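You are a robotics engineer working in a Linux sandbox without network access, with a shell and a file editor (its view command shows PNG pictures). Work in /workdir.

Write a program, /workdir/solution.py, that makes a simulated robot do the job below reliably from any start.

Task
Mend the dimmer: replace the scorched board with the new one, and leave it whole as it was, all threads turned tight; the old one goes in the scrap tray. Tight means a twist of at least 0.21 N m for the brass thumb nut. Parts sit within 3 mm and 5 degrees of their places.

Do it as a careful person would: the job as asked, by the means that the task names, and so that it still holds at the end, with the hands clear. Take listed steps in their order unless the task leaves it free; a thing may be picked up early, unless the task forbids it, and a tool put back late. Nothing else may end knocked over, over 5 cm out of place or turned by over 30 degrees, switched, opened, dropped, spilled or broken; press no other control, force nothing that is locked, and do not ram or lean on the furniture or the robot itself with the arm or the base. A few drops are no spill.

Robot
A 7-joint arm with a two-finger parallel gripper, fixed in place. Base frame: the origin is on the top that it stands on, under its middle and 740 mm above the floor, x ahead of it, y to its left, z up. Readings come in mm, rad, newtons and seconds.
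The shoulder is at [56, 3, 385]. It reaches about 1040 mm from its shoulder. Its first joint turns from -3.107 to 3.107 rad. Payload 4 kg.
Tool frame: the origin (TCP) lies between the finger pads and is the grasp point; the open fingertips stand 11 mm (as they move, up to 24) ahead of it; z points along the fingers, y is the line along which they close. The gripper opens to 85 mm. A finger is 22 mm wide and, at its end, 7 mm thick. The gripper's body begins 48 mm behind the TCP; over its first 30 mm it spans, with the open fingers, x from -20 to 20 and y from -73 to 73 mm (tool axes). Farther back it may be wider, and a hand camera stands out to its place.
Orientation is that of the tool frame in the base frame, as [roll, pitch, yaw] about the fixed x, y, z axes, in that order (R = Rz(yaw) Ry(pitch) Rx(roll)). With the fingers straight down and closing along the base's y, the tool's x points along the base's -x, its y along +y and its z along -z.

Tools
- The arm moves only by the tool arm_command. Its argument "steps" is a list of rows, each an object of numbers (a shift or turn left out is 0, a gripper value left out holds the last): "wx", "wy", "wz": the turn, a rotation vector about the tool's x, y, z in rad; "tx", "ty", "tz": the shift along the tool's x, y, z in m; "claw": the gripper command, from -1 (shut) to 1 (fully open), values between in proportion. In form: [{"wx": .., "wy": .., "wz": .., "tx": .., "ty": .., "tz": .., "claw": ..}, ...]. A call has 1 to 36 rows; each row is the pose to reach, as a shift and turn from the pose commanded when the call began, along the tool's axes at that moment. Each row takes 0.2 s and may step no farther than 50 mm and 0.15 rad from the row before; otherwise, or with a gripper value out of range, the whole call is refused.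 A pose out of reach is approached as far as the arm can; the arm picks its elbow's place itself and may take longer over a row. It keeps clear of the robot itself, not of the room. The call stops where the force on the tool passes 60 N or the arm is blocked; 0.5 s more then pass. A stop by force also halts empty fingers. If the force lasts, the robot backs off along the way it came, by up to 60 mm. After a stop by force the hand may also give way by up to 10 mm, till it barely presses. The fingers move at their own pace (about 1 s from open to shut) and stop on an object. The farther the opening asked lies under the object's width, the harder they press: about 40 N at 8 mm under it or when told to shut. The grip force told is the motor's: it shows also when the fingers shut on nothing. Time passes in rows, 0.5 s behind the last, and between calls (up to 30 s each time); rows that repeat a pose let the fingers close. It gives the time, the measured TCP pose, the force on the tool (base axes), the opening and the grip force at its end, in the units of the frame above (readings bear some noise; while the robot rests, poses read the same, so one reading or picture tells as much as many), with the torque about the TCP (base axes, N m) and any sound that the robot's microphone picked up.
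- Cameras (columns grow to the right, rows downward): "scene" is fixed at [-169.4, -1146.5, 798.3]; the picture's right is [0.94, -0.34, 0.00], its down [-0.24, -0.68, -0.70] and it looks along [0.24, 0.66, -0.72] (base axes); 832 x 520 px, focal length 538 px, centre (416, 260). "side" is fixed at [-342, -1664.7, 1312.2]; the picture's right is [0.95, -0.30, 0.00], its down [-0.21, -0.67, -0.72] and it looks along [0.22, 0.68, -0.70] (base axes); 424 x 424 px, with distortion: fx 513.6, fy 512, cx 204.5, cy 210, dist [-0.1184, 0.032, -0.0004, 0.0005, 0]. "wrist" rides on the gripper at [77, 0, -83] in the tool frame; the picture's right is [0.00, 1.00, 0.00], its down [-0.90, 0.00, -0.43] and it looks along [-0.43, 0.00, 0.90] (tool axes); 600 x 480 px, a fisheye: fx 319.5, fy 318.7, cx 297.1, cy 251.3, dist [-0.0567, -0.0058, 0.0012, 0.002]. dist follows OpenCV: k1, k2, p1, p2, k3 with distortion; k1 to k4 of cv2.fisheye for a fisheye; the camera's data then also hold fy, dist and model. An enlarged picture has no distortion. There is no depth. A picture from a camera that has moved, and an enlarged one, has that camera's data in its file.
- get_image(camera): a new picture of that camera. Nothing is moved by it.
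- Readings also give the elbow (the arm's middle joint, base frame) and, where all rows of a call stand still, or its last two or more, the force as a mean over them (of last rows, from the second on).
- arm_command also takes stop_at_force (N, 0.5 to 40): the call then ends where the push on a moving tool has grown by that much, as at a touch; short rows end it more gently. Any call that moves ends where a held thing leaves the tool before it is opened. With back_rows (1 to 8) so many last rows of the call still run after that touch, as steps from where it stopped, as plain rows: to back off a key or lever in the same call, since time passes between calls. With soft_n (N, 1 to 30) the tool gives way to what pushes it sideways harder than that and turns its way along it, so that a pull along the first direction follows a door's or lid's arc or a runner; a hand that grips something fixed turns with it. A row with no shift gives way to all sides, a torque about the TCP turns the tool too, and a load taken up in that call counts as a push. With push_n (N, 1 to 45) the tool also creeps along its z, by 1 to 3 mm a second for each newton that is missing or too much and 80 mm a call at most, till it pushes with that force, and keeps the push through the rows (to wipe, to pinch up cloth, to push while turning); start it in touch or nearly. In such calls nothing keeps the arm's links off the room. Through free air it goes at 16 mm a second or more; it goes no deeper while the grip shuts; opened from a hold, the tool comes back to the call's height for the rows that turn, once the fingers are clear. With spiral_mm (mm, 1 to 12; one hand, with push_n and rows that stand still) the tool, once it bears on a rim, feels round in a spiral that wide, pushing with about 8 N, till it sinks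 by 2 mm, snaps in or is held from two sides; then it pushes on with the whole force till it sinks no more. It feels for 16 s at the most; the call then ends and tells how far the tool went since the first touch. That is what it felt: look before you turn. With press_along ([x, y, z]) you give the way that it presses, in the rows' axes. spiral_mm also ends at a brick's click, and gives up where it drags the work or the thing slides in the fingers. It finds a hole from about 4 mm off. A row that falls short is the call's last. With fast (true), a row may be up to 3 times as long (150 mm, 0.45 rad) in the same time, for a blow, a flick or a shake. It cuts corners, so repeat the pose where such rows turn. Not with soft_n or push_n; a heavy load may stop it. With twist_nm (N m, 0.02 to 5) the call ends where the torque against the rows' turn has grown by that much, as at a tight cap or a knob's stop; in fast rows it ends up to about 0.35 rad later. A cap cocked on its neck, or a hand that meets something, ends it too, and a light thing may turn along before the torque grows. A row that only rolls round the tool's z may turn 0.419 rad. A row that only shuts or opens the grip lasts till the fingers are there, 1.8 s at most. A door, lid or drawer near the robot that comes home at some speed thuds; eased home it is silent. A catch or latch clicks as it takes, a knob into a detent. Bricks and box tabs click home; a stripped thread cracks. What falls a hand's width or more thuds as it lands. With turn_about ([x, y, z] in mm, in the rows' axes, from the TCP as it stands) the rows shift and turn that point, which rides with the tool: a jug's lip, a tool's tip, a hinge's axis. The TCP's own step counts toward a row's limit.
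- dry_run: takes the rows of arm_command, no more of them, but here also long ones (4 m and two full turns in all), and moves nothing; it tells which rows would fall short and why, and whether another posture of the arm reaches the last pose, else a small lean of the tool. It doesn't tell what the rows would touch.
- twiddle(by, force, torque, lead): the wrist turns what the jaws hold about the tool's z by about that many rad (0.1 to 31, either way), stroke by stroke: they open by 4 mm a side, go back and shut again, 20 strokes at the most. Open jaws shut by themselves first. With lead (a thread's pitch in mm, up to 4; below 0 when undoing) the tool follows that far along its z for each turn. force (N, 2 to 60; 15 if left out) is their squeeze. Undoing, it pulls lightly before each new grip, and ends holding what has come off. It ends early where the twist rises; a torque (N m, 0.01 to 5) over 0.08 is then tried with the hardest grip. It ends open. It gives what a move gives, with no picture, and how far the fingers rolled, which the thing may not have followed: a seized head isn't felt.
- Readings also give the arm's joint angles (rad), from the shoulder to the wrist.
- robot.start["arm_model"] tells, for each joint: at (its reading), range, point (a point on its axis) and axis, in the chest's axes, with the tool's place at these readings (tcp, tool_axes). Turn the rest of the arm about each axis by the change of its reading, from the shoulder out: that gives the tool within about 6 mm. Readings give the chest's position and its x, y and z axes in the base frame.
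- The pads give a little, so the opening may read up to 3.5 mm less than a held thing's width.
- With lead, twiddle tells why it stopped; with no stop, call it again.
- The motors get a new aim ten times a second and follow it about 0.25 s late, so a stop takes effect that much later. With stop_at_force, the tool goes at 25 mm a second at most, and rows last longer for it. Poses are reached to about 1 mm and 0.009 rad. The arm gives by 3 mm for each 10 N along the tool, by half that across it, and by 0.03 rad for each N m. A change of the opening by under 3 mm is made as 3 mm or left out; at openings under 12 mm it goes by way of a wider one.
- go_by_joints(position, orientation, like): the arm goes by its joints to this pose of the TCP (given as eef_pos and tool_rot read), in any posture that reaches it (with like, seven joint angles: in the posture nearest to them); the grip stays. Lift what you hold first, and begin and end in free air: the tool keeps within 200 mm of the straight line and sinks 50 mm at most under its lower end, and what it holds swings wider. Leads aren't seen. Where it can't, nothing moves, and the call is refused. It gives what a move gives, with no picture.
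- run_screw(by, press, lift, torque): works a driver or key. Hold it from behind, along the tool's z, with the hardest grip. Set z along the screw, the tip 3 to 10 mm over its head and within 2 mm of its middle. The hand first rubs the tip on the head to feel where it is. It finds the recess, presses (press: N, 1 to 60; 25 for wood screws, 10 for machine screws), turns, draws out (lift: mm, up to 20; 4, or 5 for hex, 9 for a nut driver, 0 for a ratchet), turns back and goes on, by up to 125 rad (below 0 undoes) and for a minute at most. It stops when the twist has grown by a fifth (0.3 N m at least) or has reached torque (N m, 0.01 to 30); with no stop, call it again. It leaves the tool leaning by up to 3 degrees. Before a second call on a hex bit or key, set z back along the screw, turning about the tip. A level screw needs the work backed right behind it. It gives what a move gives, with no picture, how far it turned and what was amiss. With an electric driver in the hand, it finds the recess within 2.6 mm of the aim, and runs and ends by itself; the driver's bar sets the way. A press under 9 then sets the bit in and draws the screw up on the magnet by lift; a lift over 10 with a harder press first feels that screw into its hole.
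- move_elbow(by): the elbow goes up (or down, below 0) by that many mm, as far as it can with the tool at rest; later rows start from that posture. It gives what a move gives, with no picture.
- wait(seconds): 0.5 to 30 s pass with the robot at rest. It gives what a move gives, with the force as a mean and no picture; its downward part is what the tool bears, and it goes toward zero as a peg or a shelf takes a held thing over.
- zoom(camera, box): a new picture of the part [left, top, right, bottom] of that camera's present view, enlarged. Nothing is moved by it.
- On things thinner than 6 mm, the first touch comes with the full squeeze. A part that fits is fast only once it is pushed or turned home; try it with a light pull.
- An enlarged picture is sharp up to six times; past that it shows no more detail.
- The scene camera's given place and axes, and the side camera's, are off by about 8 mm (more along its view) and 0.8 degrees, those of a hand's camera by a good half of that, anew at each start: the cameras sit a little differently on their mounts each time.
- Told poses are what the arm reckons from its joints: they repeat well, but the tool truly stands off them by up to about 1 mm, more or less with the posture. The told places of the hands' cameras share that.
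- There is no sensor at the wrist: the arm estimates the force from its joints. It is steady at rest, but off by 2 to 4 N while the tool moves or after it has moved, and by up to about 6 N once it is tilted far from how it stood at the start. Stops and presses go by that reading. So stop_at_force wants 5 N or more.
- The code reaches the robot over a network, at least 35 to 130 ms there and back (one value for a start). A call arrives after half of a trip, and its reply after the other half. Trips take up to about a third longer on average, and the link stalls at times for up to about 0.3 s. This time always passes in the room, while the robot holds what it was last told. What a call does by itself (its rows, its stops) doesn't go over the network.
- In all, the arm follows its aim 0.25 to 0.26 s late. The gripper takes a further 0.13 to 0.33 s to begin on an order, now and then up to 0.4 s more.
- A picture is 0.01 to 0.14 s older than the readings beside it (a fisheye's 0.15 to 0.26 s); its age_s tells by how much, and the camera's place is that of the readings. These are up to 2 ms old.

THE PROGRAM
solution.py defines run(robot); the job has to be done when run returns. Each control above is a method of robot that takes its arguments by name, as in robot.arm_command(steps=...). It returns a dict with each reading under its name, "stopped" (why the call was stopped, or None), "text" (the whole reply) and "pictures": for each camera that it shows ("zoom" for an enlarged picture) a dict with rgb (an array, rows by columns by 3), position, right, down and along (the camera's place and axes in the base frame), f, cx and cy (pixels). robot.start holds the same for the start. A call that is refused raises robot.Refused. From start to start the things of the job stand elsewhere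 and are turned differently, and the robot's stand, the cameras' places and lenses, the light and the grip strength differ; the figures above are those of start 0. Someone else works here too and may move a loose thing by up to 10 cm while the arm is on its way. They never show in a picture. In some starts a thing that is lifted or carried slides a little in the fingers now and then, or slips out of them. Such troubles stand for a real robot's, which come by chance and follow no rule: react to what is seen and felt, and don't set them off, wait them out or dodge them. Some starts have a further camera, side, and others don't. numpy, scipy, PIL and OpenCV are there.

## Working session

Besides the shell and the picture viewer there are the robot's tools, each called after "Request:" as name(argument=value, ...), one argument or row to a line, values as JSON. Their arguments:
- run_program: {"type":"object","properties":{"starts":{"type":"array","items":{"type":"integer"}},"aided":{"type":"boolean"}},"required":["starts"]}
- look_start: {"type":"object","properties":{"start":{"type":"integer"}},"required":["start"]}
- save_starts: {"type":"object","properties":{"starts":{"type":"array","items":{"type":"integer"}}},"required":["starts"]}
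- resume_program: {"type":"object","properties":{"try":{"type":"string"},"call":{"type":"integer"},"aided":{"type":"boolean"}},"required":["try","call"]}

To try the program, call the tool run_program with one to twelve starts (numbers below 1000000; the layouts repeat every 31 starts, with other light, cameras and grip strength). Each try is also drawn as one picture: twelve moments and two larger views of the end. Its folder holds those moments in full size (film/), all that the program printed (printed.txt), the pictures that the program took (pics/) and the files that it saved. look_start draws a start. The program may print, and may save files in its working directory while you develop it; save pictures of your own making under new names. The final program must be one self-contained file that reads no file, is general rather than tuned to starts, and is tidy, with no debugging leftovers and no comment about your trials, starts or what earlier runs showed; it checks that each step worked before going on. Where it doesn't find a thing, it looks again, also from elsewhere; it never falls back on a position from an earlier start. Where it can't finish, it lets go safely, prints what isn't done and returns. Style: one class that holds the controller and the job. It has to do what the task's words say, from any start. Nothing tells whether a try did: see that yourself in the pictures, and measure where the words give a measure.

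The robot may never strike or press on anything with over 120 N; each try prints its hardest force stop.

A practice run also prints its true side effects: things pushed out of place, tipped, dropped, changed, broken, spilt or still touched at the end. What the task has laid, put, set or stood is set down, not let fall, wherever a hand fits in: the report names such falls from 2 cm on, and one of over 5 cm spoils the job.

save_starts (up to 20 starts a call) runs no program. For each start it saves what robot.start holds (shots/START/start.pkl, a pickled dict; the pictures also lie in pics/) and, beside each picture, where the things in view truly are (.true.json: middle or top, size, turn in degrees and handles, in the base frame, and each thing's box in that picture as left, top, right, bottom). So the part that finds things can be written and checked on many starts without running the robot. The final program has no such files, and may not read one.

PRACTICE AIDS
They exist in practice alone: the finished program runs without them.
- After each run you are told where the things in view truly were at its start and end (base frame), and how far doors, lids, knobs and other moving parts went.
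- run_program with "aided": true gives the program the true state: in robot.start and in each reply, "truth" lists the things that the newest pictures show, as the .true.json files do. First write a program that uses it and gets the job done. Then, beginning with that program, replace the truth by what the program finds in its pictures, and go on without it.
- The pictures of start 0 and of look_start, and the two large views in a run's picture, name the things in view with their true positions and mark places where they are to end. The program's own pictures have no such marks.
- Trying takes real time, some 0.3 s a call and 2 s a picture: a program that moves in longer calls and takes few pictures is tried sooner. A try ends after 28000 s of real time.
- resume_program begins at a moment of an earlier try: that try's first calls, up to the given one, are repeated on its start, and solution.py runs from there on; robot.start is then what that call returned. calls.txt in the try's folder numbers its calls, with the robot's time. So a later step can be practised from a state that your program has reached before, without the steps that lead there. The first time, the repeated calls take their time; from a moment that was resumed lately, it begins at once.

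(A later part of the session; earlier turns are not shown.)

```bash
cd /workdir && sed -n 620,1200p main.py
```

```text
        shifted = project(view, carry(nudged(pivot, small) @ inv(pivot) @ pose, edges[:, :3]))
        slopes[:, axis] = ((shifted - pixels) * normals).sum(1) / small[axis]
    return edges, pixels, normals, offsets, strength, slopes


def rough_step(offsets, strength, slopes, doubt, reach):
    """The step, out of a grid over the three loosest freedoms, that most edges agree with."""
    lever = np.abs(slopes).max(0) + 1e-9
    limits = np.minimum(reach / lever, 2.5 * doubt)
    loose = np.argsort(-limits * lever)[:3]
    steps = np.zeros((13 ** 3, 6))
    steps[:, loose] = lattice(*np.outer(limits[loose], np.linspace(-1, 1, 13))).reshape(-1, 3)
    misses = (offsets - (steps @ slopes.T)[..., None]) / (reach / 6)
    return steps[(strength * np.exp(-0.5 * misses ** 2)).max(2).sum(1).argmax()]


def fit(views, bodies, pose, doubt, reach=6, others=(), pivot=None):
    """Moves a part's pose till its edges lie on the pictures'.

    doubt is how far the pose may be off in each shift and turn of the pivot frame (by default a
    level one along the part). The result holds the pose, the edge points with the pixels and
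    normals at which they were seen, and as its quality the share found of those edges that fix
    the part lengthwise or of those that fix it crosswise, whichever is less.
    """
    pivot = flat(*pose[:3, 3], heading(pose)) if pivot is None else pivot
    within, doubt, change = inv(pivot) @ pose, np.array(doubt, float), np.zeros(6)
    for stage, span in enumerate((reach, 2, 1)):
        moved = nudged(pivot, change)
        evidence = [edge_evidence(view, bodies, others, moved @ within, moved, 1.3 * span)
                    for view in views]
        evidence = [np.concatenate(items) for items in zip(*filter(None, evidence))]
        if not evidence:
            return SimpleNamespace(pose=pose, quality=0)
        edges, pixels, normals, offsets, strength, slopes = evidence
        pixel_size = np.median(norm(normals, axis=1))
        step, widths = np.zeros(6), (0.5, 0.4, 0.3, 0.3)
        if stage == 0:
            step = rough_step(offsets, strength, slopes, doubt, reach)
            widths = (reach / 6, reach / 6, reach / 9, 0.5)
        for width in widths:
            misses = offsets - (slopes @ step)[:, None]
            support = strength * np.exp(-0.5 * (misses / max(width, 0.6 * pixel_size)) ** 2)
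            chosen = np.arange(len(edges)), support.argmax(1)
            weighted = slopes.T * support[chosen] / 0.4 ** 2
            step = step + np.linalg.solve(weighted @ slopes + np.diag(doubt ** -2),
                                          weighted @ misses[chosen] - (change + step) / doubt ** 2)
        change += step
    found = (strength[chosen] > 0) & (np.abs(misses[chosen]) < max(0.5, 1.2 * pixel_size))
    pixels = pixels + normals * (offsets[chosen] / (normals ** 2).sum(1))[:, None]
    telling = slopes[:, :2] ** 2
    quality = ((found @ telling + 1) / (telling.sum(0) + 2)).min()
    return SimpleNamespace(pose=nudged(pivot, change) @ within, quality=quality, edges=edges,
                           found=found, pixels=pixels, normals=normals)


class DimmerRepair:
    """Drives the arm through the repair. A step that goes wrong raises RuntimeError."""

    def __init__(self, robot):
        start = robot.start
        self.robot = robot
        self.shoulder = np.r_[start["arm_model"]["point"][0][:2], 0] + start["chest position"]
        self.offsets = [np.zeros(3)]
        self.note(start)
        self.lens = make_view(start["pictures"]["wrist"])
        self.offsets = [self.lens.told[:3, 3] - carry(self.tool, CAMERA)]
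        self.note(start)
        self.camera, self.mount = inv(self.tool) @ self.lens.told, np.zeros(6)
        self.aim, self.opening = self.tool, 85
        self.at, self.mounted = {}, set(SEATS) - {"new board"}
        self.fallen, self.spots, self.claims = set(), {}, {}
        self.held = self.hold = self.grasp = self.bias = None
        self.ground = np.zeros((2 * MAP_SPAN // CELL,) * 2, np.float32)
        self.mat = self.bench = self.ground > 0

    # ------------------------------------------------------------------------------- the arm

    def note(self, reply):
        """Keeps a reply's readings, with the tool's place as the wrist camera's data reckon it."""
        place = reply["eef_pos"] + np.mean(self.offsets, axis=0)
        self.tool = frame(place, Rotation.from_euler("xyz", reply["tool_rot"]).as_rotvec())
        self.gap, self.joints, self.resting = reply["finger_gap"], reply["joint angles"], False
        return reply

    @staticmethod
    def rows(changes, opening):
        keys = ("tx", "ty", "tz", "wx", "wy", "wz", "claw")
        return [dict(zip(keys, np.r_[change[:3] / 1000, change[3:], opening / 42.5 - 1].tolist()))
                for change in changes]

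    def send(self, changes, **options):
        """One call of the arm, to changes from the present aim; returns why it stopped, or None."""
        reply = self.note(self.robot.arm_command(steps=self.rows(changes, self.opening), **options))
        self.aim = nudged(self.aim, changes[-1])
        miss = change_between(self.aim, self.tool)
        if reply["stopped"] or "push_n" in options or norm(miss[:3]) > 3 or norm(miss[3:]) > 0.03:
            self.aim = self.tool
        short = "near the robot's body" if "robot's body" in reply["text"] else "out of reach"
        return reply["stopped"] or (short if norm(miss[:3]) > 8 else None)

    def follow(self, poses, **options):
        """Goes through the poses, one row for each; returns why the arm stopped, or None."""
        for first in range(0, len(poses), 20):
            changes = [change_between(self.aim, pose) for pose in poses[first:first + 20]]
            if norm(changes[0][:3]) > 49 or norm(changes[0][3:]) > 0.149:
                changes.insert(0, changes[0] / 2)
            stopped = self.send(changes, **options)
            if stopped:
                return stopped
        return None

    def line(self, start, goal, step=45):
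        """The poses, one for each row, of a straight move, which is gentler with a part in hand."""
        change = change_between(start, goal)
        step = min(step, 22) if self.held else step
        count = int(max(norm(change[:3]) / step, norm(change[3:]) / 0.135)) + 1
        return [nudged(start, change * (index + 1) / count) for index in range(count)]

    def move(self, goal):
        return self.follow(self.line(self.aim, goal))

    def creep(self, goal, force, step=2.5):
        """Goes straight and slowly, and stops where the push has grown by that force."""
        return self.follow(self.line(self.aim, goal, step), stop_at_force=force)

    def settle(self, goal):
        """Brings the tool exactly to a pose nearby, in free air."""
        for _ in range(4):
            if self.move(goal):
                raise RuntimeError("the hand was stopped on its approach")
            miss = change_between(self.aim, self.tool)
            if norm(miss[:2]) + 90 * abs(miss[5]) < 0.6 and norm(miss[3:5]) < 0.008:
                return
            self.aim = nudged(self.aim, miss / 2)

    def jaws(self, opening):
        if opening != self.opening:
            self.opening = opening
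            self.send([np.zeros(6)])

    def grips(self, width, play=5):
        """Whether the shut fingers have stopped on something about that wide."""
        return abs(self.gap - width) <= play

    def polar(self, pose):
        """A tool pose as bearing, radius, height, two tilts and roll, seen from the shoulder."""
        x, y = pose[:2, 3] - self.shoulder[:2]
        bearing = np.arctan2(y, x)
        angles = euler(flat(yaw=-bearing) @ pose @ downward(0), "XYZ")
        return np.r_[bearing, np.hypot(x, y), pose[2, 3], angles]

    def from_polar(self, bearing, radius, height, *angles):
        turn = Rotation.from_euler("XYZ", angles).as_rotvec()
        return flat(*self.shoulder[:2], 0, bearing) @ frame((radius, 0, height), turn) @ downward(0)

    def crossing(self, goal):
        """A level way from above the aim to above the goal: straight, but wide of the stand, and
        rolling the way that keeps the last joint within its range."""
        start, end = self.polar(self.aim), self.polar(goal)
        start[5] = self.plain_roll() + wrap(start[5] - self.plain_roll())
        start[2] = end[2] = max(start[2], end[2])
        sweep = (end[0] - start[0]) / np.pi
        count = 50
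        for _ in range(2):
            shares = np.linspace(0, 1, count + 1)
            way = start + shares[:, None] * (end - start)
            chord = np.sinc(sweep) / (shares * np.sinc(shares * sweep) / end[1]
                                      + (1 - shares) * np.sinc((1 - shares) * sweep) / start[1])
            way[:, 1] = np.maximum(chord, min(start[1], end[1], 330))
            poses = [self.from_polar(*place) for place in way]
            steps = [change_between(*pair) for pair in zip(poses, poses[1:])]
            pace = max(max(norm(step[:3]) / 42, norm(step[3:]) / 0.13) for step in steps)
            count = int(pace * count) + 1
        return poses

    def route(self, goal):
        """The way to a goal: up, across just high enough to clear everything, and down."""
        poses, points = self.crossing(goal), self.load_points()
        heights = np.maximum(widened(self.heights(), 14), 45)
        for _ in range(3):
            lack = np.clip(12 - min(self.headroom(pose, points, heights) for pose in poses), 0, 120)
            poses = [self.reachable(raised(pose, lack)) for pose in poses]
        poses = [self.aim, *poses, goal]
        return [pose for pair in zip(poses, poses[1:]) for pose in self.line(*pair)]

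    def wrist_is_flipped(self):
        return abs(self.joints[4]) > 1.9

    def plain_roll(self):
        """The last joint's angle as it is, or as it would be if the wrist were not flipped."""
        return wrap(self.joints[6] + np.pi * self.wrist_is_flipped())

    def unflip(self):
        """Turns a flipped wrist back, high up and at a roll that suits both postures."""
        roll = np.copysign(np.pi / 2, self.plain_roll())
        station = self.from_polar(self.polar(self.aim)[0], 470, 450, 0, 0, roll)
        if self.follow(self.route(station)):
            self.creep(station, 20, 10)
        self.rearrange()

    def rearrange(self):
        """Brings the arm into its plain posture, with the elbow away from the stand's mast."""
        bearing, *_, roll = self.polar(self.aim)
        away = 0.6 if bearing > 0.9 else 0
        like = [bearing - away, self.joints[1], -away, self.joints[3], 0, abs(self.joints[5]), roll]
        place, angles = self.aim[:3, 3].tolist(), euler(self.aim, "xyz").tolist()
        for _ in range(4):
            with suppress(self.robot.Refused):
                self.note(self.robot.go_by_joints(position=place, orientation=angles, like=like))
                self.aim = self.tool
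                return

    def travel(self, goal):
        """Goes to a pose anywhere over the bench, keeping the arm in its plain posture."""
        for attempt in range(4):
            if self.wrist_is_flipped():
                self.unflip()
            elif abs(np.sin(self.joints[1]) * np.sin(self.joints[2])) > 0.45:
                self.note(self.robot.move_elbow(by=120))
            stopped = self.follow(self.route(goal))
            self.check_grip()
            if not stopped and (attempt or not self.wrist_is_flipped()):
                return
            if stopped and "body" in stopped:
                self.rearrange()
            elif stopped and not self.wrist_is_flipped():
                break
        raise RuntimeError(f"the arm was stopped on its way ({stopped})")

    # ------------------------------------------------------------------------ room and reach

    def bodies(self, names):
        return [(self.at[name], body) for name in names for body in SHAPES[name]]

    def standing(self, *apart_from):
        """The names of the parts that stand on the bench or on the chassis."""
        return [name for name in self.at if name != self.held and name not in apart_from]

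    def heights(self, *apart_from, shrink=0):
        """A map of how high things stand on the bench. It errs on the large side for the things
        that were only mapped; shrink takes some of that off."""
        bodies = self.bodies(self.standing(*apart_from)) + [(flat(), body) for body in STAND]
        return stamp(-widened(-self.ground, shrink), bodies, 2)

    def load_points(self):
        """Points on the hand and on what it holds, in the tool frame."""
        points = hand_skin(round(self.gap))
        return np.r_[points, carry(self.hold, skin(SHAPES[self.held]))] if self.held else points

    @staticmethod
    def headroom(pose, points, heights):
        placed = carry(pose, points)
        return (placed[:, 2] - heights[cells(placed)]).min()

    def reachable(self, pose):
        """The tool pose, shifted toward or away from the shoulder if the wrist cannot get there."""
        wrist = carry(pose, WRIST) - self.shoulder
        out = norm(wrist[:2])
        limits = np.sqrt(np.maximum(WRIST_RANGE ** 2 - max(wrist[2], 0) ** 2, 0))
        return flat(*wrist[:2] * (np.clip(out, *limits) / out - 1)) @ pose

    def strain(self, pose):
        """By how much a tool pose asks too much of the wrist's joints. Where the tool slants far,
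        they are reckoned for the plain posture, with the elbow up."""
        excess = abs(self.polar(pose)[5]) - 2.45
        if slant(pose) < 0.75:
            return excess
        wrist = carry(pose, WRIST) - self.shoulder
        bend = (norm(wrist) ** 2 + FOREARM ** 2 - UPPER_ARM ** 2) / (2 * FOREARM * norm(wrist))
        pitch = np.arccos(wrist[2] / norm(wrist)) + np.arccos(np.clip(bend, -1, 1))
        forearm = flat(yaw=np.arctan2(wrist[1], wrist[0])) @ frame(turn=(0, pitch, 0))
        angles = euler(inv(forearm) @ pose @ flat(yaw=np.pi), "ZYZ")
        return max(excess, *np.abs(angles - (0, 1.2, 0)) - (1.8, 0.7, 2.6))

    def workable(self, pose, points, heights, rise=LIFT, slack=0):
        """Whether the tool can stand at that pose, clear of everything, and go straight up."""
        beyond = max(distance(one, self.reachable(one)) for one in (pose, raised(pose, rise)))
        return (beyond < 0.01 + slack and self.strain(pose) < slack / 20
                and self.headroom(pose, points, heights) > 1 - slack)

    # --------------------------------------------------------------------------------- looking

    def picture(self, points=None):
        """A wrist picture with the arm at rest, enlarged round the points where that helps."""
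        if not self.resting:
            self.note(self.robot.wait(seconds=0.5))
            self.resting = True
        limits = np.array(self.lens.usable.shape[::-1])
        low, high = np.zeros(2), limits
        if points is not None:
            self.lens.pose = nudged(self.tool @ self.camera, self.mount)
< truncated lines 292-303 >
...self.camera)
        view.tool[:3, 3] = view.told[:3, 3] - view.tool[:3, :3] @ CAMERA
        if len(self.offsets) < 12:
            self.offsets.append(view.tool[:3, 3] - self.tool[:3, 3] + np.mean(self.offsets, axis=0))
        blank_out(view, view.tool, hand(self.gap)[:7])
        return view

    def surroundings(self):
        """A whole wrist picture in which what the hand holds does not count."""
        view = self.picture()
        if self.held:
            blank_out(view, view.tool @ self.hold, SHAPES[self.held])
        return view

    def viewpoint(self, name, ranges, yaws, sidesteps=(0,)):
        """A free tool pose from which the camera looks at the part, over the bench if it can be."""
        target = carry(self.at[name], (0, 0, size(name)[2] * (0.3 if name == "chassis" else 1)))
        heights, points = widened(self.heights(), 10), self.load_points()
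        leans = (0, 0.2, -0.2, 0.45, -0.4)
        for limits in (heights + 999 * ~self.bench, heights):
            for length, lean, yaw, side in product(ranges, leans, yaws, sidesteps):
                tool = downward(yaw, lean)
                tool[:3, 3] = target - carry(tool @ self.camera, (side, -0.05 * length, length))
                if self.workable(raised(tool, -10), points, limits, 40):
                    return tool
        raise RuntimeError(f"there is no room to look at the {name}")

    def facing(self, name, turn=0):
        """Tool yaws to look at a part with: along it first, and the easiest on the wrist first."""
        bearing = self.polar(self.at[name])[0]
        along = 0 if name in NUTS else wrap(2 * (heading(self.at[name]) - bearing)) / 2
        return bearing + along + turn + np.array([0, np.pi, -np.pi / 2, np.pi / 2])

    # ------------------------------------------------------------------------------ the survey

    @staticmethod
    def seen_as_mat(views, points):
        return np.any([sample(cv2.erode(colour_mask(view, "mat"), BLOCK), project(view, points))
                       for view in views], axis=0)

    def map_mat(self, views):
        """Maps where the mat shows and, from its outline, the bench top."""
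        mat = self.seen_as_mat(views, COARSE).astype(np.uint8)
        mat = cv2.morphologyEx(mat, cv2.MORPH_OPEN, BLOCK)
        mat = np.pad(mat[1:-1, 1:-1], 1)
        _, labels, stats, _ = cv2.connectedComponentsWithStats(mat)
        areas = np.r_[0, stats[1:, cv2.CC_STAT_AREA]]
        large = (areas > 0.1 * areas.max())[labels]
        if not large.any():
            raise RuntimeError("the bench is not in sight")
        hull = cv2.convexHull(cv2.findNonZero(large * mat))
        bench = cv2.fillConvexPoly(np.zeros_like(mat), hull, 1)
        self.mat, self.bench = np.kron(mat & bench, BLOCK) > 0, np.kron(bench, BLOCK) > 0

    def map_heights(self, views):
        """Maps what else stands on the bench. Space counts as filled where no view shows the mat
        through it and filled space lies just below."""
        self.map_mat(views)
        known = self.bodies(self.standing()) + [(flat(), body) for body in STAND]
        known = stamp(np.zeros_like(self.ground), known, 22) > 0
        filled = (inland((inland(self.bench) > 12) & ~self.mat & ~known) > 7)[1::3, 1::3]
        allowed, tops = (self.bench & ~known)[1::3, 1::3], np.zeros(filled.shape, np.float32)
        for level in range(0, 290, 10):
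            filled = (cv2.dilate(filled.astype(np.uint8), BLOCK) > 0) & allowed
            filled[filled] = ~self.seen_as_mat(views, COARSE[filled] + (0, 0, level))
            tops[filled] = level + 10
        self.ground = widened(np.kron(cv2.medianBlur(tops, 3), BLOCK), 4)
        self.mat = (self.mat | known) & self.bench

    def overview(self, scene=None):
        """Takes pictures from high up, spread over the part of the bench that is within reach.
        Given a view of the whole scene to start from, it maps the bench as it goes."""
        middle = self.polar(self.bench_middle())[0]
        eyes = [self.from_polar(middle + side / radius, radius, 460, 0, -lean, 0)
                for radius, lean in ((340, 0), (570, 0.45), (790, 0.45))
                for side in (-285, -95, 95, 285)]
        heights, points = widened(self.heights(), 30), self.load_points()
        stations = [eye @ flat(*-CAMERA) for eye in eyes]
        stations = [tool for tool in stations if self.workable(tool, points, heights, 0)]
        views = []
        while True:
            depth = inland(self.bench)
            choices = [index for index, tool in enumerate(stations)
                       if depth[cells(carry(tool, CAMERA))] > 90]
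            if not choices and not views:
                raise RuntimeError("there is nowhere to look at the bench from")
            if not choices:
                return views
            self.travel(stations.pop(min(choices, key=lambda i: distance(stations[i], self.tool))))
            views.append(self.surroundings())
            if scene:
                self.map_mat([scene] + views)

    def bench_middle(self):
        return flat(*(np.argwhere(self.bench).mean(0) * CELL - MAP_SPAN))

    def assembly(self, name):
        """The parts that are looked for together with that one."""
        together = name == "chassis" or name in self.mounted
        return ["chassis", *sorted(self.mounted)] if together else [name]

    def twins(self, name):
        """The poses of the parts that look like that one."""
        return [self.at[other] for pair in (NUTS, BOARDS) for other in pair
                if name in pair and other in self.standing(name)]

    def spot(self, name, views, span):
        """Looks for a part, by its colours, within span of where it was last known."""
        names = self.assembly(name)
        last = self.at[names[0]]
        yaws = np.arange(0, 360, 4) if names[0] in BOARDS else np.arange(-90, 90, 3)
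        yaws = heading(last) + np.radians([0] if names[0] in NUTS else yaws)
        bodies = [(inv(last) @ pose, body) for pose, body in self.bodies(names)]
        pose, score = search(views, bodies, last, span, yaws, self.twins(names[0]))
        if score > 0.25 and mismatch(names[0], pose, last) > 9:
            self.update(names[0], pose)
        return score > 0.25

    def survey(self):
        """Finds the dimmer, the new board and the tray, and maps the bench round them."""
        self.at = {}
        scene = make_view(self.robot.get_image(camera="scene")["pictures"]["scene"])
        self.map_mat([scene])
        views = self.overview(scene)
        middle = self.bench_middle()
        self.at = {"bench": flat(), "tray": middle, "new board": middle}
        self.place_dimmer(middle)
        if not all(self.spot(name, views, 650) for name in ("chassis", "tray", "new board")):
            raise RuntimeError("the dimmer, the new board and the tray were not all found")
        self.map_heights(views)
        close_views = self.calibrate()
        self.locate("tray")
        self.locate("new board")
        for view in views:
            view.pose = nudged(view.told, self.mount)
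        self.map_heights(views)
        self.find_card_end(views + close_views)

    def place_dimmer(self, chassis):
        self.at.update({name: chassis @ SEATS[name] for name in self.mounted}, chassis=chassis)

    def calibrate(self):
        """Works out how the wrist camera truly sits, from several looks at the closed dimmer. The
        looks that can be fitted at once bring the others within reach."""
        self.locate("cover")
        bearing, views = self.polar(self.at["cover"])[0], []
        for turn, length, side in ((0, 340, 0), (-1, 230, 60), (-2.1, 210, 0), (-0.6, 260, -90),
                                   (0.5, 175, 0), (1.2, 250, 80), (2.1, 210, 0)):
            yaws = bearing + turn * np.array([1, 0.7, 0.4])
            self.travel(self.viewpoint("cover", (length, length + 50, 400), yaws, (side, 0)))
            views.append(self.picture(carry(self.at["cover"], corners("cover"))))
        for reach, needed in ((12, 1), (12, 2), (8, 3), (2, 5)):
            misfit = self.adjust_mount(views, reach, needed)
        if misfit > 0.4:
            raise RuntimeError("the looks at the dimmer do not agree")
        return views

    def adjust_mount(self, views, reach, needed):
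        """Finds the mount and the cover's pose that suit the views best; returns the misfit."""
        model = SHAPES["cover"][:2] + [solid(x, 0, 76.4, 87, 28.9) for x in (-STUD_X, STUD_X)]
        cover, doubt = self.at["cover"], reach * np.array([0.6, 0.6, 0.5, 0.002, 0.002, 0.0025])
        fits = [(view, fit([view], model, cover, doubt, reach)) for view in views]
        least = max(0.55, 0.68 * max(seen.quality for _, seen in fits))
        fits = [(view, seen) for view, seen in fits if seen.quality > least]
        if len(fits) < needed:
            raise RuntimeError("the dimmer did not show clearly enough to calibrate on")
        scales = np.array([1, 1, 1, 0.003, 0.003, 0.003, 1, 1, 0.003])

        def misses(values):
            pose, parts = cover @ flat(*values[6:8], 0, values[8]), [0.05 * (values / scales)[:6]]
            for view in views:
                view.pose = nudged(view.told, values[:6])
            for view, seen in fits:
                error = project(view, carry(pose, seen.edges[:, :3])) - seen.pixels
                parts.append((error * seen.normals).sum(1)[seen.found])
            return np.concatenate(parts)

        best = least_squares(misses, np.r_[self.mount, 0, 0, 0], x_scale=scales, loss="soft_l1",
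                             f_scale=0.3).x
        self.mount = best[:6]
        self.update("cover", cover @ flat(*best[6:8], 0, best[8]))
        return np.median(np.abs(misses(best)))

    def find_card_end(self, views):
        """Turns the chassis's frame so that the end with the yellow CARD END label is its -x."""
        label = lattice(np.arange(-70, -34, 2), np.r_[-57:-44:2, 45:58:2], [24]).reshape(-1, 3)
        ways = [self.at["chassis"] @ flat(yaw=yaw) for yaw in (0, np.pi)]
        yellow = np.zeros(2)
        for (index, way), view in product(enumerate(ways), views):
            points = carry(way, label)
            shown = ~hidden(view.pose[:3, 3], points, self.bodies(self.mounted))
            hits = sample(colour_mask(view, "yellow"), project(view, points))
            yellow[index] += (hits * shown).sum()
        if yellow.max() < 20 + 3 * yellow.min():
            raise RuntimeError("the label at the card end was not seen")
        self.place_dimmer(ways[yellow.argmax()])

    def update(self, name, pose):
        """Notes a part's new pose; if a part of the dimmer has gone far, so has the rest."""
        shift = pose @ inv(self.at[name])
        shift[2, 3] = 0
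        if name in ("chassis", "cover") or mismatch(name, shift @ self.at[name], self.at[name]) > 4:
            for part in self.assembly(name):
                self.at[part] = shift @ self.at[part]
        self.at[name] = pose

    def sight(self, name, pose, doubt=LEVEL, reach=4, least=0.4):
        """Fits a part, expected at that pose, to a new picture from where the arm stands."""
        view = self.picture(carry(pose, corners(name)))
        others = self.bodies(self.standing(name))
        if self.held:
            others += [(view.tool @ self.hold, body) for body in SHAPES[self.held]]
        result = fit([view], SHAPES[name], pose, doubt, reach, others)
        if result.quality < least:
            raise RuntimeError(f"the {name} does not show where it should")
        return result.pose

    def measure(self, name, **options):
        """Notes where a part shows from where the arm stands; a nut may be part way up its stud."""
        screwed_on = name in NUTS and name in self.mounted
        pose = self.sight(name, self.at[name], ON_THREAD if screwed_on else LEVEL, **options)
        if screwed_on:
            seat = SEATS[name][2, 3]
            pose[2, 3] = np.clip(pose[2, 3], seat, seat + THREAD_LENGTH + 2)
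        self.update(name, pose)

    def locate(self, name):
        """Goes and finds out exactly where a part is now, looking past what the hand holds."""
        if name in self.fallen:
            return self.locate_fallen(name)
        near = 190 if name in NUTS or self.held in NUTS else 270
        sidesteps = {None: (0,), "cover": (170, -170)}.get(self.held, (110, -110))
        for extra, turn in ((0, 0), (0, 0), (60, 1.2), (0, 0), (60, -1.2), (0, 0)):
            if turn < 0 and not self.spot(name, self.overview(), 650):
                continue
            ranges = near + extra + np.array([0, 60, 130])
            self.travel(self.viewpoint(name, ranges, self.facing(name, turn), sidesteps))
            with suppress(RuntimeError):
                return self.measure(name, reach=9, least=0.7)
            expected, view = self.at[name], self.surroundings()
            if self.spot(name, [view], 140) and distance(self.at[name], expected) < 40:
                with suppress(RuntimeError):
                    return self.measure(name, reach=9, least=0.45)
        if name in SEATS and name not in self.mounted:
            self.fallen.add(name)
        raise RuntimeError(f"the {name} was not found")

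    def confirm(self, name):
        """Sees whether a part has been moved. Past a held part, small shifts cannot be told."""
        known = dict(self.at)
        self.locate(name)
        if mismatch(name, self.at[name], known[name]) < 10:
            self.at = known

    # ---------------------------------------------------------------------------- fallen parts

    def look_round(self, name, turn, enlarged):
        """Pictures of a part from three sides."""
        ranges, views = 250 + size(name)[0] / 2 + np.array([0, 70, 140]), []
        for side in (-1.9, 0, 1.9):
            yaws = self.polar(self.at[name])[0] + turn + side * np.array([1, 0.6, 0.3])
            self.travel(self.viewpoint(name, ranges, yaws))
            views.append(self.picture(carry(self.at[name], corners(name)) if enlarged else None))
        return views

    def tint(self, view, body, points):
        """1 where a point shows the solid's colour before the mat, -1 where it shows the mat."""
        eye = view.pose[:3, 3]
        behind = eye + (points - eye) * eye[2] / np.maximum(eye[2] - points[..., 2:], 1)
        image = colour_mask(view, body.colours[0]).astype(np.float32) - colour_mask(view, "mat")
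        return np.minimum(sample(image, project(view, points)), self.mat[cells(behind)])

    def coverage(self, name, views, places, turns):
        """For each guess at a part's place and turn, its tint summed over its silhouettes."""
        scores, heights = np.zeros(len(places)), self.heights(name, shrink=24)
        for body in (body for body in SHAPES[name] if body.colours):
            points, normals = facets(body)
            points = (points - core(name)) @ turns.inv().as_matrix() + places[:, None]
            sunk = points[..., 2] < heights[cells(points)] - 3
```

```bash
cd /workdir && sed -n 1200,1760p main.py
```

```text
            sunk = points[..., 2] < heights[cells(points)] - 3
            for view in views:
                toward = turns.inv().apply(view.pose[:3, 3] - places)
                areas = np.maximum(toward @ normals.T, 0) / norm(toward, axis=1, keepdims=True)
                scores += (areas * np.where(sunk, -2, self.tint(view, body, points))).sum(1)
        return scores

    @staticmethod
    def attitudes(name, rough, heights):
        """Every way round that a part may lie where its main solid roughly is, both flat on what
        is below and loose, each with its doubt and a bonus. Only a nut is righted from its back."""
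        centre = rough @ flat(*core(name))
        x, y, _ = place = centre[:3, 3]
        yaws = np.radians(np.arange(0, 181, 26 if name in NUTS else 180))
        for roll, yaw in product((0, 90, 180, 270), yaws):
            resting = flat(x, y, heights[cells(place)], heading(centre) + yaw) @ lying(name, roll)
            resting[:2, 3] += (place - carry(resting, core(name)))[:2]
            loose = centre @ flat(yaw=yaw) @ rolled(roll) @ flat(*-core(name))
            for pose, doubt, bonus in ((resting, LEVEL, 0.15), (loose, FREE, 0)):
                if name in NUTS or tilt(pose) < 2.3:
                    yield pose, doubt, bonus

    def fit_fallen(self, name, views, rough, least=0.55):
        """The pose of a fallen part, or None if none fits clear of the other things. A part whose
        ends look alike is taken to point as it last did."""
        heights, others = self.heights(name, shrink=24), self.bodies(self.standing(name))
        poses, merits = [], []
        for pose, doubt, bonus in self.attitudes(name, rough, heights):
            pose = fit(views, SHAPES[name], pose, doubt, 9, others).pose
            result = fit(views, SHAPES[name], pose, doubt, 4, others)
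            inner = carry(result.pose, (0, 0, 0.75 * size(name)[2]))
            if result.quality > least and inner[2] > heights[cells(inner)]:
                poses.append(result.pose)
                merits.append(result.quality + bonus)
        if not poses:
            return None
        centres = poses @ flat(*core(name))
        turns = Rotation.from_matrix(centres[:, :3, :3])
        scores = self.coverage(name, views, centres[:, :3, 3], turns)
        pose = poses[np.argmax(scores / max(scores.max(), 1) + merits)]
        if name not in BOARDS and pose[:3, 0] @ self.at[name][:3, 0] < 0:
            pose = pose @ flat(yaw=np.pi)
        return spun_level(pose) if name in NUTS else pose

    def spot_fallen(self, name, views, span):
        """Yields the poses that may be a fallen part's, within span of where it was last known,
        passing over whatever only has its colour."""
        body, axis = SHAPES[name][0], np.arange(-span, span, 6)
        places = lattice(*self.at[name][:2, 3:] + axis, np.arange(3, 130, 8)).reshape(-1, 3)
        places = places[places[:, 2] > self.heights(name, shrink=24)[cells(places)]]
        shunned = [(pose, other) for pose, other in self.bodies(self.standing(name, "chassis"))
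                   if other.colours[:1] == body.colours[:1]]
        for _ in range(4):
            for view, (pose, lookalike) in product(views, shunned):
                blank_out(view, pose, [lookalike])
            votes = sum(self.tint(view, body, places) for view in views)
            likely = places[votes >= min(0.7 * votes.max(), votes.max())]
            rough = swarm(partial(self.coverage, name, views), likely, body) @ flat(*-core(name))
            pose, shunned = self.fit_fallen(name, views, rough), [(rough, body)]
            if pose is not None:
                yield pose

    def verify_fallen(self, name, rough, turn):
        """Looks closely at what may be a fallen part; notes its pose and tells whether it is."""
        last, pose, self.at[name] = self.at[name], None, rough
        with suppress(RuntimeError):
            views = self.look_round(name, turn, name in NUTS)
            pose = self.fit_fallen(name, views, rough, 0.65 if name in NUTS else 0.55)
        self.at[name] = last if pose is None else pose
        return pose is not None

    def locate_fallen(self, name):
        """Finds a part that has fallen, in whatever attitude it lies and on whatever."""
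        for turn, span in ((0.3, 150), (0, 650), (-0.3, 150)):
            with suppress(RuntimeError):
                views = self.overview() if span > 150 else self.look_round(name, turn, False)
                candidates = self.spot_fallen(name, views, span)
                if any(self.verify_fallen(name, rough, -turn) for rough in candidates):
                    if tilt(self.at[name]) < 0.01 and abs(self.at[name][2, 3]) < 1:
                        self.fallen.discard(name)
                    return
        raise RuntimeError(f"the fallen {name} was not found")

    # -------------------------------------------------------------------------------- planning

    def free_spots(self, name):
        """Level poses on clear mat for a part to wait at, the roomiest and handiest first. A nut
        can roll, so it is kept well away from the bench's edge and from tall things."""
        length, width, height = size(name)
        claimed = np.zeros_like(self.ground)
        for points in (points for other, points in self.claims.items() if other != name):
            claimed[cells(points[points[:, 2] < height + 8])] = 1
        depth = inland(self.bench)
        bare = self.mat & (depth > 20) & (self.heights(name) < 1)
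        room, unclaimed = inland(bare), inland(bare & (widened(claimed, 6) < 1))
        places = COARSE[::3, ::3].reshape(-1, 3)
        radii = norm(places[:, :2] - self.shoulder[:2], axis=1)
        places = places[(room[cells(places)] > width / 2) & (depth[cells(places)] > 90)
                        & (radii > 260) & (radii < 700)]
        footprint = filling(solid(0, 0, 0, 0, length, width), 12, [0])
        yaws = np.radians(np.arange(0, 360, 90 if name in set(NUTS) - self.fallen else 10))
        under = cells(np.array([places[:, None] + carry(flat(yaw=yaw), footprint) for yaw in yaws]))
        margins, spare = room[under].min(2), unclaimed[under].min(2)
        leeway = np.minimum(depth - 60, inland(self.ground < 100))[cells(places)]
        leeway = np.minimum(leeway, 150) if name in NUTS else 0
        costs = norm(places - self.at["chassis"][:3, 3], axis=1) - 10 * np.minimum(spare, 45)
        if name in self.fallen:
            bearings = np.arctan2(*(places - self.shoulder).T[1::-1])
            askew = np.sin(yaws[:, None] - bearings) ** 2
            costs = costs / 10 - np.minimum(margins, 140) - leeway + 300 * askew
        elif name in self.spots:
            turns = np.abs(wrap(yaws - heading(self.spots[name])))[:, None]
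            costs = norm(places - self.spots[name][:3, 3], axis=1) + 50 * turns
        else:
            costs = costs - 3 * leeway
        rows, columns = np.nonzero(margins > 7)
        best = np.argsort((costs + 900 * (spare <= 7))[rows, columns])[:1500]
        return [flat(*places[columns[index]], yaws[rows[index]]) for index in best]

    def places(self, name, site):
        """The poses in which a part may be set down on the bench, the tray or the chassis."""
        if site == "bench":
            return self.free_spots(name)
        if site == "tray":
            return [self.at[site] @ flat(x, 0, 4, yaw) for x in (0, -14, 14) for yaw in (0, np.pi)]
        seat = self.at[site] @ SEATS[name]
        if name not in NUTS:
            return [seat]
        poses = [seat @ flat(z=THREAD_LENGTH, yaw=yaw) for yaw in TWELFTHS]
        return sorted(poses, key=lambda pose: abs(self.polar(pose @ self.grasp.pose)[5]))

    def open_grasps(self, name, kind, heights):
        """The grasps that the hand can take a part with where it is, the plainest first."""
        def awkwardness(grasp):
            tool = self.at[name] @ grasp.pose
            return grasp.cost + 0.1 * abs(self.polar(tool)[5]) + 9 * max(slant(tool) - 0.74, 0)

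        if self.held:
            present = SimpleNamespace(**{**vars(self.grasp), "pose": inv(self.hold)})
            return [present] if present.kind <= kind else []
        choices = pinches(name, self.at[name]) if kind == PINCH else grasps(name, kind)
        return (grasp for grasp in sorted(choices, key=awkwardness)
                if self.workable(self.at[name] @ grasp.pose, hand_skin(grasp.opening), heights))

    def plan(self, name, site):
        """A grasp that serves both where the part is and on the site, with the site and the place
        on it. If no one grasp does, the part has to stop on the bench first; a fallen part is put
        there as nearly upright as the hand can turn it, a pinched one just as it lay."""
        if name in self.fallen:
            options = [*product([MAKESHIFT], RELEASES[name], (0, 24), ["bench"])]
        else:
            options = [*product([PLAIN], [0], (0, 24), dict.fromkeys((site, "bench"))),
                       *product([MAKESHIFT], [0], (0, 24), ["bench"])]
        if name in NUTS:
            options += product([PINCH], [np.degrees(tilt(self.at[name]))], (0, 24), ["bench"])
        slack = 4 if self.held else 0
        for kind, angle, shrink, stop in options:
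            heights, spots = self.heights(name, shrink=shrink), self.places(name, stop)
            for grasp in self.open_grasps(name, kind, heights):
                points = hand_skin(grasp.opening)
                for roll in {angle, -angle}:
                    attitude = lying(name, roll) @ flat(yaw=grasp.spin * (kind == MAKESHIFT))
                    tool = attitude @ grasp.pose
                    if carry(tool, points)[:, 2].min() < 1 - slack:
                        continue
                    for spot in spots:
                        if self.workable(spot @ tool, points, heights, slack=slack):
                            return grasp, stop, spot @ attitude
        raise RuntimeError(f"there is no way to move the {name}")

    def reserve(self):
        """Goes through the job in thought and claims the room that each move will need, so that
        no part is put down in the way of a later one."""
        closed, bare = self.at, self.ground
        order = (*NUTS, "cover", "bar", *BOARDS)
        for name in (*BOARDS, "cover", "bar", *NUTS):
            removed = order[:order.index(name)]
            self.at = {part: pose for part, pose in closed.items() if part not in removed}
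            site = {"old board": "tray", "new board": "chassis"}.get(name, "bench")
            with suppress(RuntimeError):
                grasp, site, goal = self.plan(name, site)
                points = np.r_[carry(grasp.pose, hand_skin(grasp.opening)), skin(SHAPES[name])]
                self.claims[name] = np.r_[carry(closed[name], points), carry(goal, points)]
                if site == "bench":
                    self.spots[name] = goal
                    waiting = [(goal, body) for body in SHAPES[name]]
                    self.ground = stamp(self.ground.copy(), waiting, 6)
        self.at, self.ground = closed, bare

    # -------------------------------------------------------------------------------- handling

    def check_grip(self):
        """Raises, and counts the part as fallen, if the fingers' gap shows that it has gone."""
        if self.held and not self.grips(self.grasp.width, self.grasp.play):
            name, last = self.held, self.tool @ self.hold
            self.at[name], self.held = flat(*last[:2, 3], 0, heading(last)), None
            self.fallen.add(name)
            raise RuntimeError(f"the {name} is not between the fingers")

    def seen_hold(self):
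        """How the part appears to sit in the fingers now, or None if it does not show clearly."""
        self.check_grip()
        view = self.picture(carry(self.tool @ self.hold, corners(self.held)))
        near, far = (fit([view], SHAPES[self.held], view.tool @ self.hold, IN_HAND, reach,
                         self.bodies(self.standing()), view.tool @ flat(z=16)) for reach in (3, 10))
        best = far if far.quality > near.quality + 0.06 else near
        return inv(view.tool) @ best.pose if best.quality > 0.4 else None

    def check_hold(self):
        """Notes how the part sits in the fingers, as it may slide; tells whether that showed."""
        seen = self.seen_hold()
        if seen is not None:
            self.hold = seen @ self.bias
        return seen is not None

    def straddle(self, name, grasp):
        """Lowers the open fingers round a part, after a last look at it from close by."""
        self.jaws(grasp.opening)
        self.travel(backed(self.at[name] @ grasp.pose, HOVER))
        self.measure(name)
        tool = self.at[name] @ grasp.pose
        self.settle(backed(tool, 28))
        if self.creep(tool, 10, 5) and distance(self.tool, tool) > 2:
            raise RuntimeError(f"something is in the way of the fingers at the {name}")
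        self.settle(tool)

    def take(self, name, grasp):
        """Notes that the shut fingers hold the part, and by how much the camera misjudges that."""
        if not self.grips(grasp.width, grasp.play):
            raise RuntimeError(f"the fingers missed the {name}")
        miss = change_between(self.at[name] @ grasp.pose, self.tool) * (1, 0, 1, 0, 1, 0)
        self.held, self.grasp, self.hold = name, grasp, inv(nudged(grasp.pose, miss))
        self.mounted.discard(name)
        self.bias = np.eye(4)
        seen = self.seen_hold()
        if seen is not None and mismatch(name, seen, self.hold) < 3:
            self.bias = inv(seen) @ self.hold

    def slide_out(self):
        """Draws the held part out from under the stand's plate, should it reach under it."""
        part = carry(self.aim @ self.hold, skin(SHAPES[self.held]))
        if not covers(STAND[0], part, 8).any():
            return
        self.move(raised(self.aim, 5))
        points, heights = self.load_points(), self.heights()
        shifts = sorted(lattice(*[np.arange(-72, 73, 4)] * 2, [0]).reshape(-1, 3), key=norm)
        goals = [flat(*shift) @ self.aim for shift in shifts
                 if not covers(STAND[0], part + shift, 8).any()]
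        if not goals:
            raise RuntimeError(f"the {self.held} is too far under the stand")
        free = (goal for goal in goals if self.workable(goal, points, heights))
        self.creep(next(free, goals[0]), 10, 5)

    def on_bench(self, name):
        return carry(self.at[name], corners(name))[:, 2].min() < 2.5

    def pick(self, name, grasp):
        """Grips a part and lifts it, gently till it is off whatever guides it."""
        self.straddle(name, grasp)
        self.jaws(0)
        self.take(name, grasp)
        if self.on_bench(name):
            return self.slide_out()
        if self.creep(raised(self.aim, ENTRY[name] + 3), 25, 5):
            self.check_grip()
            raise RuntimeError(f"the {name} is stuck")
        self.check_hold()
        self.move(raised(self.aim, max(STUD_TOP + 15 - (self.tool @ self.hold)[2, 3], 0)))

    def shoves(self, name, heights):
        """The pushes along the bench that are open to a part and to the shut fingers behind it,
        the shortest first: each as the tool's first pose and the shift."""
        pose, body, points = self.at[name], skin(SHAPES[name]), hand_skin(0)
        crowded, slim = self.heights(shrink=24), -widened(-heights, 6)
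        slim[inland(self.bench) < 20] = 999
        for length, turn in product((50, 80, 110), TWELFTHS[::3]):
            way = flat(*carry(pose, core(name))[:2], 5, heading(pose) + turn)
            shifts = [flat(*along * way[:3, 0]) for along in np.linspace(0, length, 9)]
            if min(self.headroom(shift @ pose, body, slim) for shift in shifts) < -3:
                continue
            behind = carry(inv(way) @ pose, body)[:, 0].min() - 18
            for lean, side, yaw in product((0, -0.4, 0.4), (0, -6, 6, -11, 11), TWELFTHS[::3]):
                tool = gripping(way @ flat(behind, side, 0, yaw), lean)
                if self.workable(tool, points, crowded) and all(
                        self.workable(shift @ tool, points, heights) for shift in shifts):
                    yield tool, shifts[-1]
                    break

    def shove(self, name):
        """Pushes a part that leaves the fingers no room to where it leaves some, if it can be."""
        pose, heights = self.at[name], self.heights(name, shrink=24)
        for tool, shift in list(self.shoves(name, heights)):
            self.at[name] = shift @ pose
            freed = any(self.open_grasps(name, MAKESHIFT, heights))
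            self.at[name] = pose
            if freed:
                self.jaws(0)
                self.travel(raised(tool, HOVER))
                if not self.creep(tool, 8, 5):
                    self.creep(shift @ tool, 8, 5)
                    self.at[name] = flat(*(self.aim - tool)[:2, 3]) @ pose
                self.move(raised(self.aim, HOVER))
                return

    def lower(self, goal, entry):
        """Lowers the held part to the goal, feeling for its guides where it catches on them; entry
        is the height at which it meets them. If it does not get there, it is lifted free again."""
        def above():
            return raised(goal, entry + 4) @ inv(self.hold)

        def gap():
            return (self.tool @ self.hold)[2, 3] - goal[2, 3]

        if self.creep(above(), 9, 5):
            return False
        self.settle(above())
        for _ in range(3):
            self.creep(raised(self.aim, -gap() - 6), 5, 1.25)
            self.check_grip()
            if entry and gap() > 0.9 and self.held not in BOARDS:
                self.check_hold()
            if entry and gap() > 0.9:
                down = (-self.aim[2, :3]).tolist()
                self.send([np.zeros(6)] * 3, push_n=6, spiral_mm=3, press_along=down)
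            cocked = norm(change_between(above(), self.tool)[3:]) > 0.06
            if not entry or gap() < 0.9 or cocked:
                break
        if -4 < gap() < (1.6 if entry else 5):
            return True
        self.check_hold()
        if self.creep(above(), 20):
            name = self.held
            self.let_go(self.tool @ self.hold)
            raise RuntimeError(f"the {name} has jammed")
        return False

    def let_go(self, pose):
        self.jaws(self.grasp.opening)
        self.at[self.held], self.held = pose, None
        self.move(backed(self.aim, HOVER))

    def sight_stud(self, goal):
        """The held nut's goal, corrected by a look at the stud. The more the camera leans over the
        nut, the farther the hand draws back to see past it; a hidden stud is left to be felt."""
        above, points, heights = self.aim, self.load_points(), self.heights()
        for back in 55 * max(above[2, 0], 0) + np.array([0, 15, 30]):
            tool = flat(*carry(flat(yaw=heading(above)), (-back, 0, 0))) @ above
            if self.workable(tool, points, heights, 0):
                self.move(tool)
            with suppress(RuntimeError):
                goal = raised(self.sight("stud", raised(goal, -THREAD_LENGTH)), THREAD_LENGTH)
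                break
        self.move(above)
        return goal

    def check_place(self, name, goal, guided):
        """Raises unless a part that has been let go shows at its goal, from here or elsewhere."""
        try:
            seen = self.sight(name, goal, ON_THREAD if name in NUTS else LEVEL, 4 if guided else 9)
        except RuntimeError:
            self.locate(name)
            seen = self.at[name]
        if mismatch(name, seen, goal) > (3.5 if guided else 20):
            self.at[name] = seen
            raise RuntimeError(f"the {name} does not sit in its place")

    def set_down(self, site):
        """Puts the held part down on the site, or else on the bench, and checks that it sits there.
        Returns which of the two it was, or None if the part is not yet upright."""
        name = self.held
        if site != "bench" and self.grasp.kind == PLAIN:
            self.confirm("cover" if name in NUTS else "bar" if name == "cover" else site)
        _, site, goal = self.plan(name, site)
        guided = site == "chassis"
        self.travel(raised(goal, STUD_TOP + 30 - goal[2, 3] if guided else HOVER) @ inv(self.hold))
        if not self.check_hold() and site != "bench":
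            return self.set_down("bench")
        if guided and name in NUTS:
            goal = self.sight_stud(goal)
        if not self.lower(goal, ENTRY[name] * guided):
            if site != "bench":
                return self.set_down("bench")
            self.mat[cells(carry(goal, skin(SHAPES[name])))] = False
            raise RuntimeError(f"something is in the way of the {name}")
        self.let_go(goal)
        if tilt(goal) > 0.01:
            return None
        self.fallen.discard(name)
        self.check_place(name, goal, guided)
        if guided:
            self.mounted.add(name)
        return site

    def fetch(self, name, site):
        """Finds a part and picks it up for the site. One that is hemmed in is only pushed out."""
        self.locate(name)
        try:
            grasp = self.plan(name, site)[0]
        except RuntimeError:
            if self.on_bench(name):
                self.shove(name)
            raise
        self.pick(name, grasp)

    def transfer(self, name, site):
        """Brings a part to the site, by way of the bench where it has to be gripped anew."""
        for _ in range(5):
            if not self.held:
                if site == "chassis" and name not in NUTS and name not in self.fallen:
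                    self.locate(site)
                self.fetch(name, site)
            if self.set_down(site) == site:
                return
        raise RuntimeError(f"the {name} could not be brought to the {site}")

    # -------------------------------------------------------------------------------- the nuts

    def take_stance(self, name, way):
        """Straddles a nut at the start of the longest stroke that the hand can make round it,
        leaning as little as its reach allows. Returns the grasp and the stroke's angle."""
        heights, points = self.heights(), hand_skin(size(name)[0] + SPREAD)
        yaws = self.polar(self.at[name])[0] + way * np.linspace(-2.3, 2.3, 24)
        poses = [flat(*self.at[name][:3, 3], yaw) for yaw in yaws]
        for grasp in (grasp for grasp in grasps(name) if grasp.yaw == 0):
            free = [self.workable(pose @ grasp.pose, points, heights, HOVER + 10) for pose in poses]
            runs = groupby(range(len(free)), free.__getitem__)
            arc = max((list(indices) for usable, indices in runs if usable), key=len, default=[])
            if len(arc) > 10:
                self.at[name] = poses[arc[0]]
                self.straddle(name, grasp)
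                return grasp, yaws[arc[-1]] - yaws[arc[0]]
        raise RuntimeError(f"there is no room to turn the {name}")

    def swing(self, name, angle, opening, rise=0, **options):
        """Sets the fingers, then swings the tool round the nut's axis, anticlockwise from above."""
        centre = carry(inv(self.aim), self.at[name][:3, 3])
        upright = self.aim[2, 2] < -0.999
        axis = np.array([0, 0, -1]) if upright else self.aim[2, :3]
        count = int(abs(angle) / (0.41 if upright else 0.14)) + 1
        changes = []
        for share in np.arange(count + 1) / count:
            turn = axis * angle * share
            orbit = 0 if upright else centre - Rotation.from_rotvec(turn).apply(centre)
            changes.append(np.r_[orbit + axis * rise * share, turn])
        self.opening, self.at[name] = opening, raised(self.at[name], rise)
        stopped = self.send(changes, **options)
        if stopped and not options:
            raise RuntimeError(f"the hand was stopped at the {name} ({stopped})")
        if opening < size(name)[0] and not self.grips(size(name)[0]):
            raise RuntimeError(f"the fingers missed the {name}")
        return stopped

    def backed_off(self, name):
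        """How far a nut is above its seat."""
        return self.at[name][2, 3] - SEATS[name][2, 3]

    def unscrew(self, name):
        """Turns a nut off its thread, stroke by stroke, and lifts it off the stud."""
        self.locate(name)
        grasp, stroke = self.take_stance(name, 1)
        advance = PITCH * stroke / (2 * np.pi)
        for _ in range(int((THREAD_LENGTH + 4) / advance)):
            self.swing(name, stroke, 0, np.clip(THREAD_LENGTH - self.backed_off(name), 0, advance))
            if self.backed_off(name) > THREAD_LENGTH - 0.01:
                gripped = self.aim
                caught = self.creep(raised(gripped, ENTRY[name] + 4), 7)
                if not self.grips(grasp.width):
                    raise RuntimeError(f"the fingers slid off the {name}")
                if not caught:
                    self.at[name] = self.tool @ inv(grasp.pose)
                    return self.take(name, grasp)
                self.move(gripped)
            self.swing(name, -stroke, grasp.width + 9)
        raise RuntimeError(f"the {name} did not come off")

    def tighten(self, name):
        """Runs a nut down with a light grip, then turns it tight with the hardest one."""
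        grasp, stroke = self.take_stance(name, -1)
        advance = PITCH * -stroke / (2 * np.pi)
        for _ in range(int((self.backed_off(name) + 1) / advance) + 1):
            self.swing(name, stroke, grasp.width - 3, -np.clip(self.backed_off(name), 0, advance))
            self.swing(name, -stroke, grasp.width + 9)
        self.move(raised(self.aim, HOVER))
        self.take_stance(name, -1)
        if self.backed_off(name) > 1.5:
            raise RuntimeError(f"the {name} has not run down to the cover")
        start = self.aim
        for _ in range(4):
            tight = self.swing(name, -1.9, 0, twist_nm=TWIST)
            self.jaws(grasp.width + 9)
            self.settle(start)
            if tight:
                self.swing(name, -1, 0)
                self.jaws(grasp.opening)
                return self.move(raised(self.aim, HOVER))
        raise RuntimeError(f"the {name} turns without getting tight")

    # --------------------------------------------------------------------------------- the job

    def take_off(self, name):
        if name in NUTS and name in self.mounted:
            self.unscrew(name)
        if name in BOARDS:
            self.mounted.discard(name)
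        self.transfer(name, "tray" if name in BOARDS else "bench")

    def put_on(self, name):
        if name in self.mounted:
            self.locate(name)
        else:
            self.transfer(name, "chassis")
        if name in NUTS:
            self.tighten(name)
        self.claims.pop(name, None)

    def empty_hand(self):
        if self.held:
            self.set_down("bench")

    def back_off(self):
        """Frees the hand from whatever it is at, without letting go of a part that it carries."""
        with suppress(RuntimeError, self.robot.Refused):
            self.check_grip()
        if not self.held:
            self.jaws(max(self.opening, 50))
        if self.aim[2, 3] < 300:
            self.creep(self.reachable(raised(self.aim, 40)), 25, 5)

    def persist(self, step, *arguments):
        """Tries a step till it has worked, a few times at most; tells whether it has."""
        for _ in range(8):
            try:
                step(*arguments)
                return True
            except (RuntimeError, self.robot.Refused) as trouble:
                print(f"Trouble: {trouble}.")
                self.back_off()
        return False

    def run(self):
        steps = [("find the parts", self.survey), ("plan where parts can wait", self.reserve),
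                 *[(f"take the {name} out", self.take_off, name)
                   for name in (*NUTS, "cover", "bar", "old board")],
                 *[(f"put the {name} in", self.put_on, name)
                   for name in ("new board", "bar", "cover", *NUTS)]]
        while steps and self.persist(*steps[0][1:]):
            steps.pop(0)
        self.persist(self.empty_hand)
        self.back_off()
        left = "; ".join(step[0] for step in steps)
        print(f"Not done: {left}." if left else "The dimmer is mended.")


def run(robot):
    DimmerRepair(robot).run()
```

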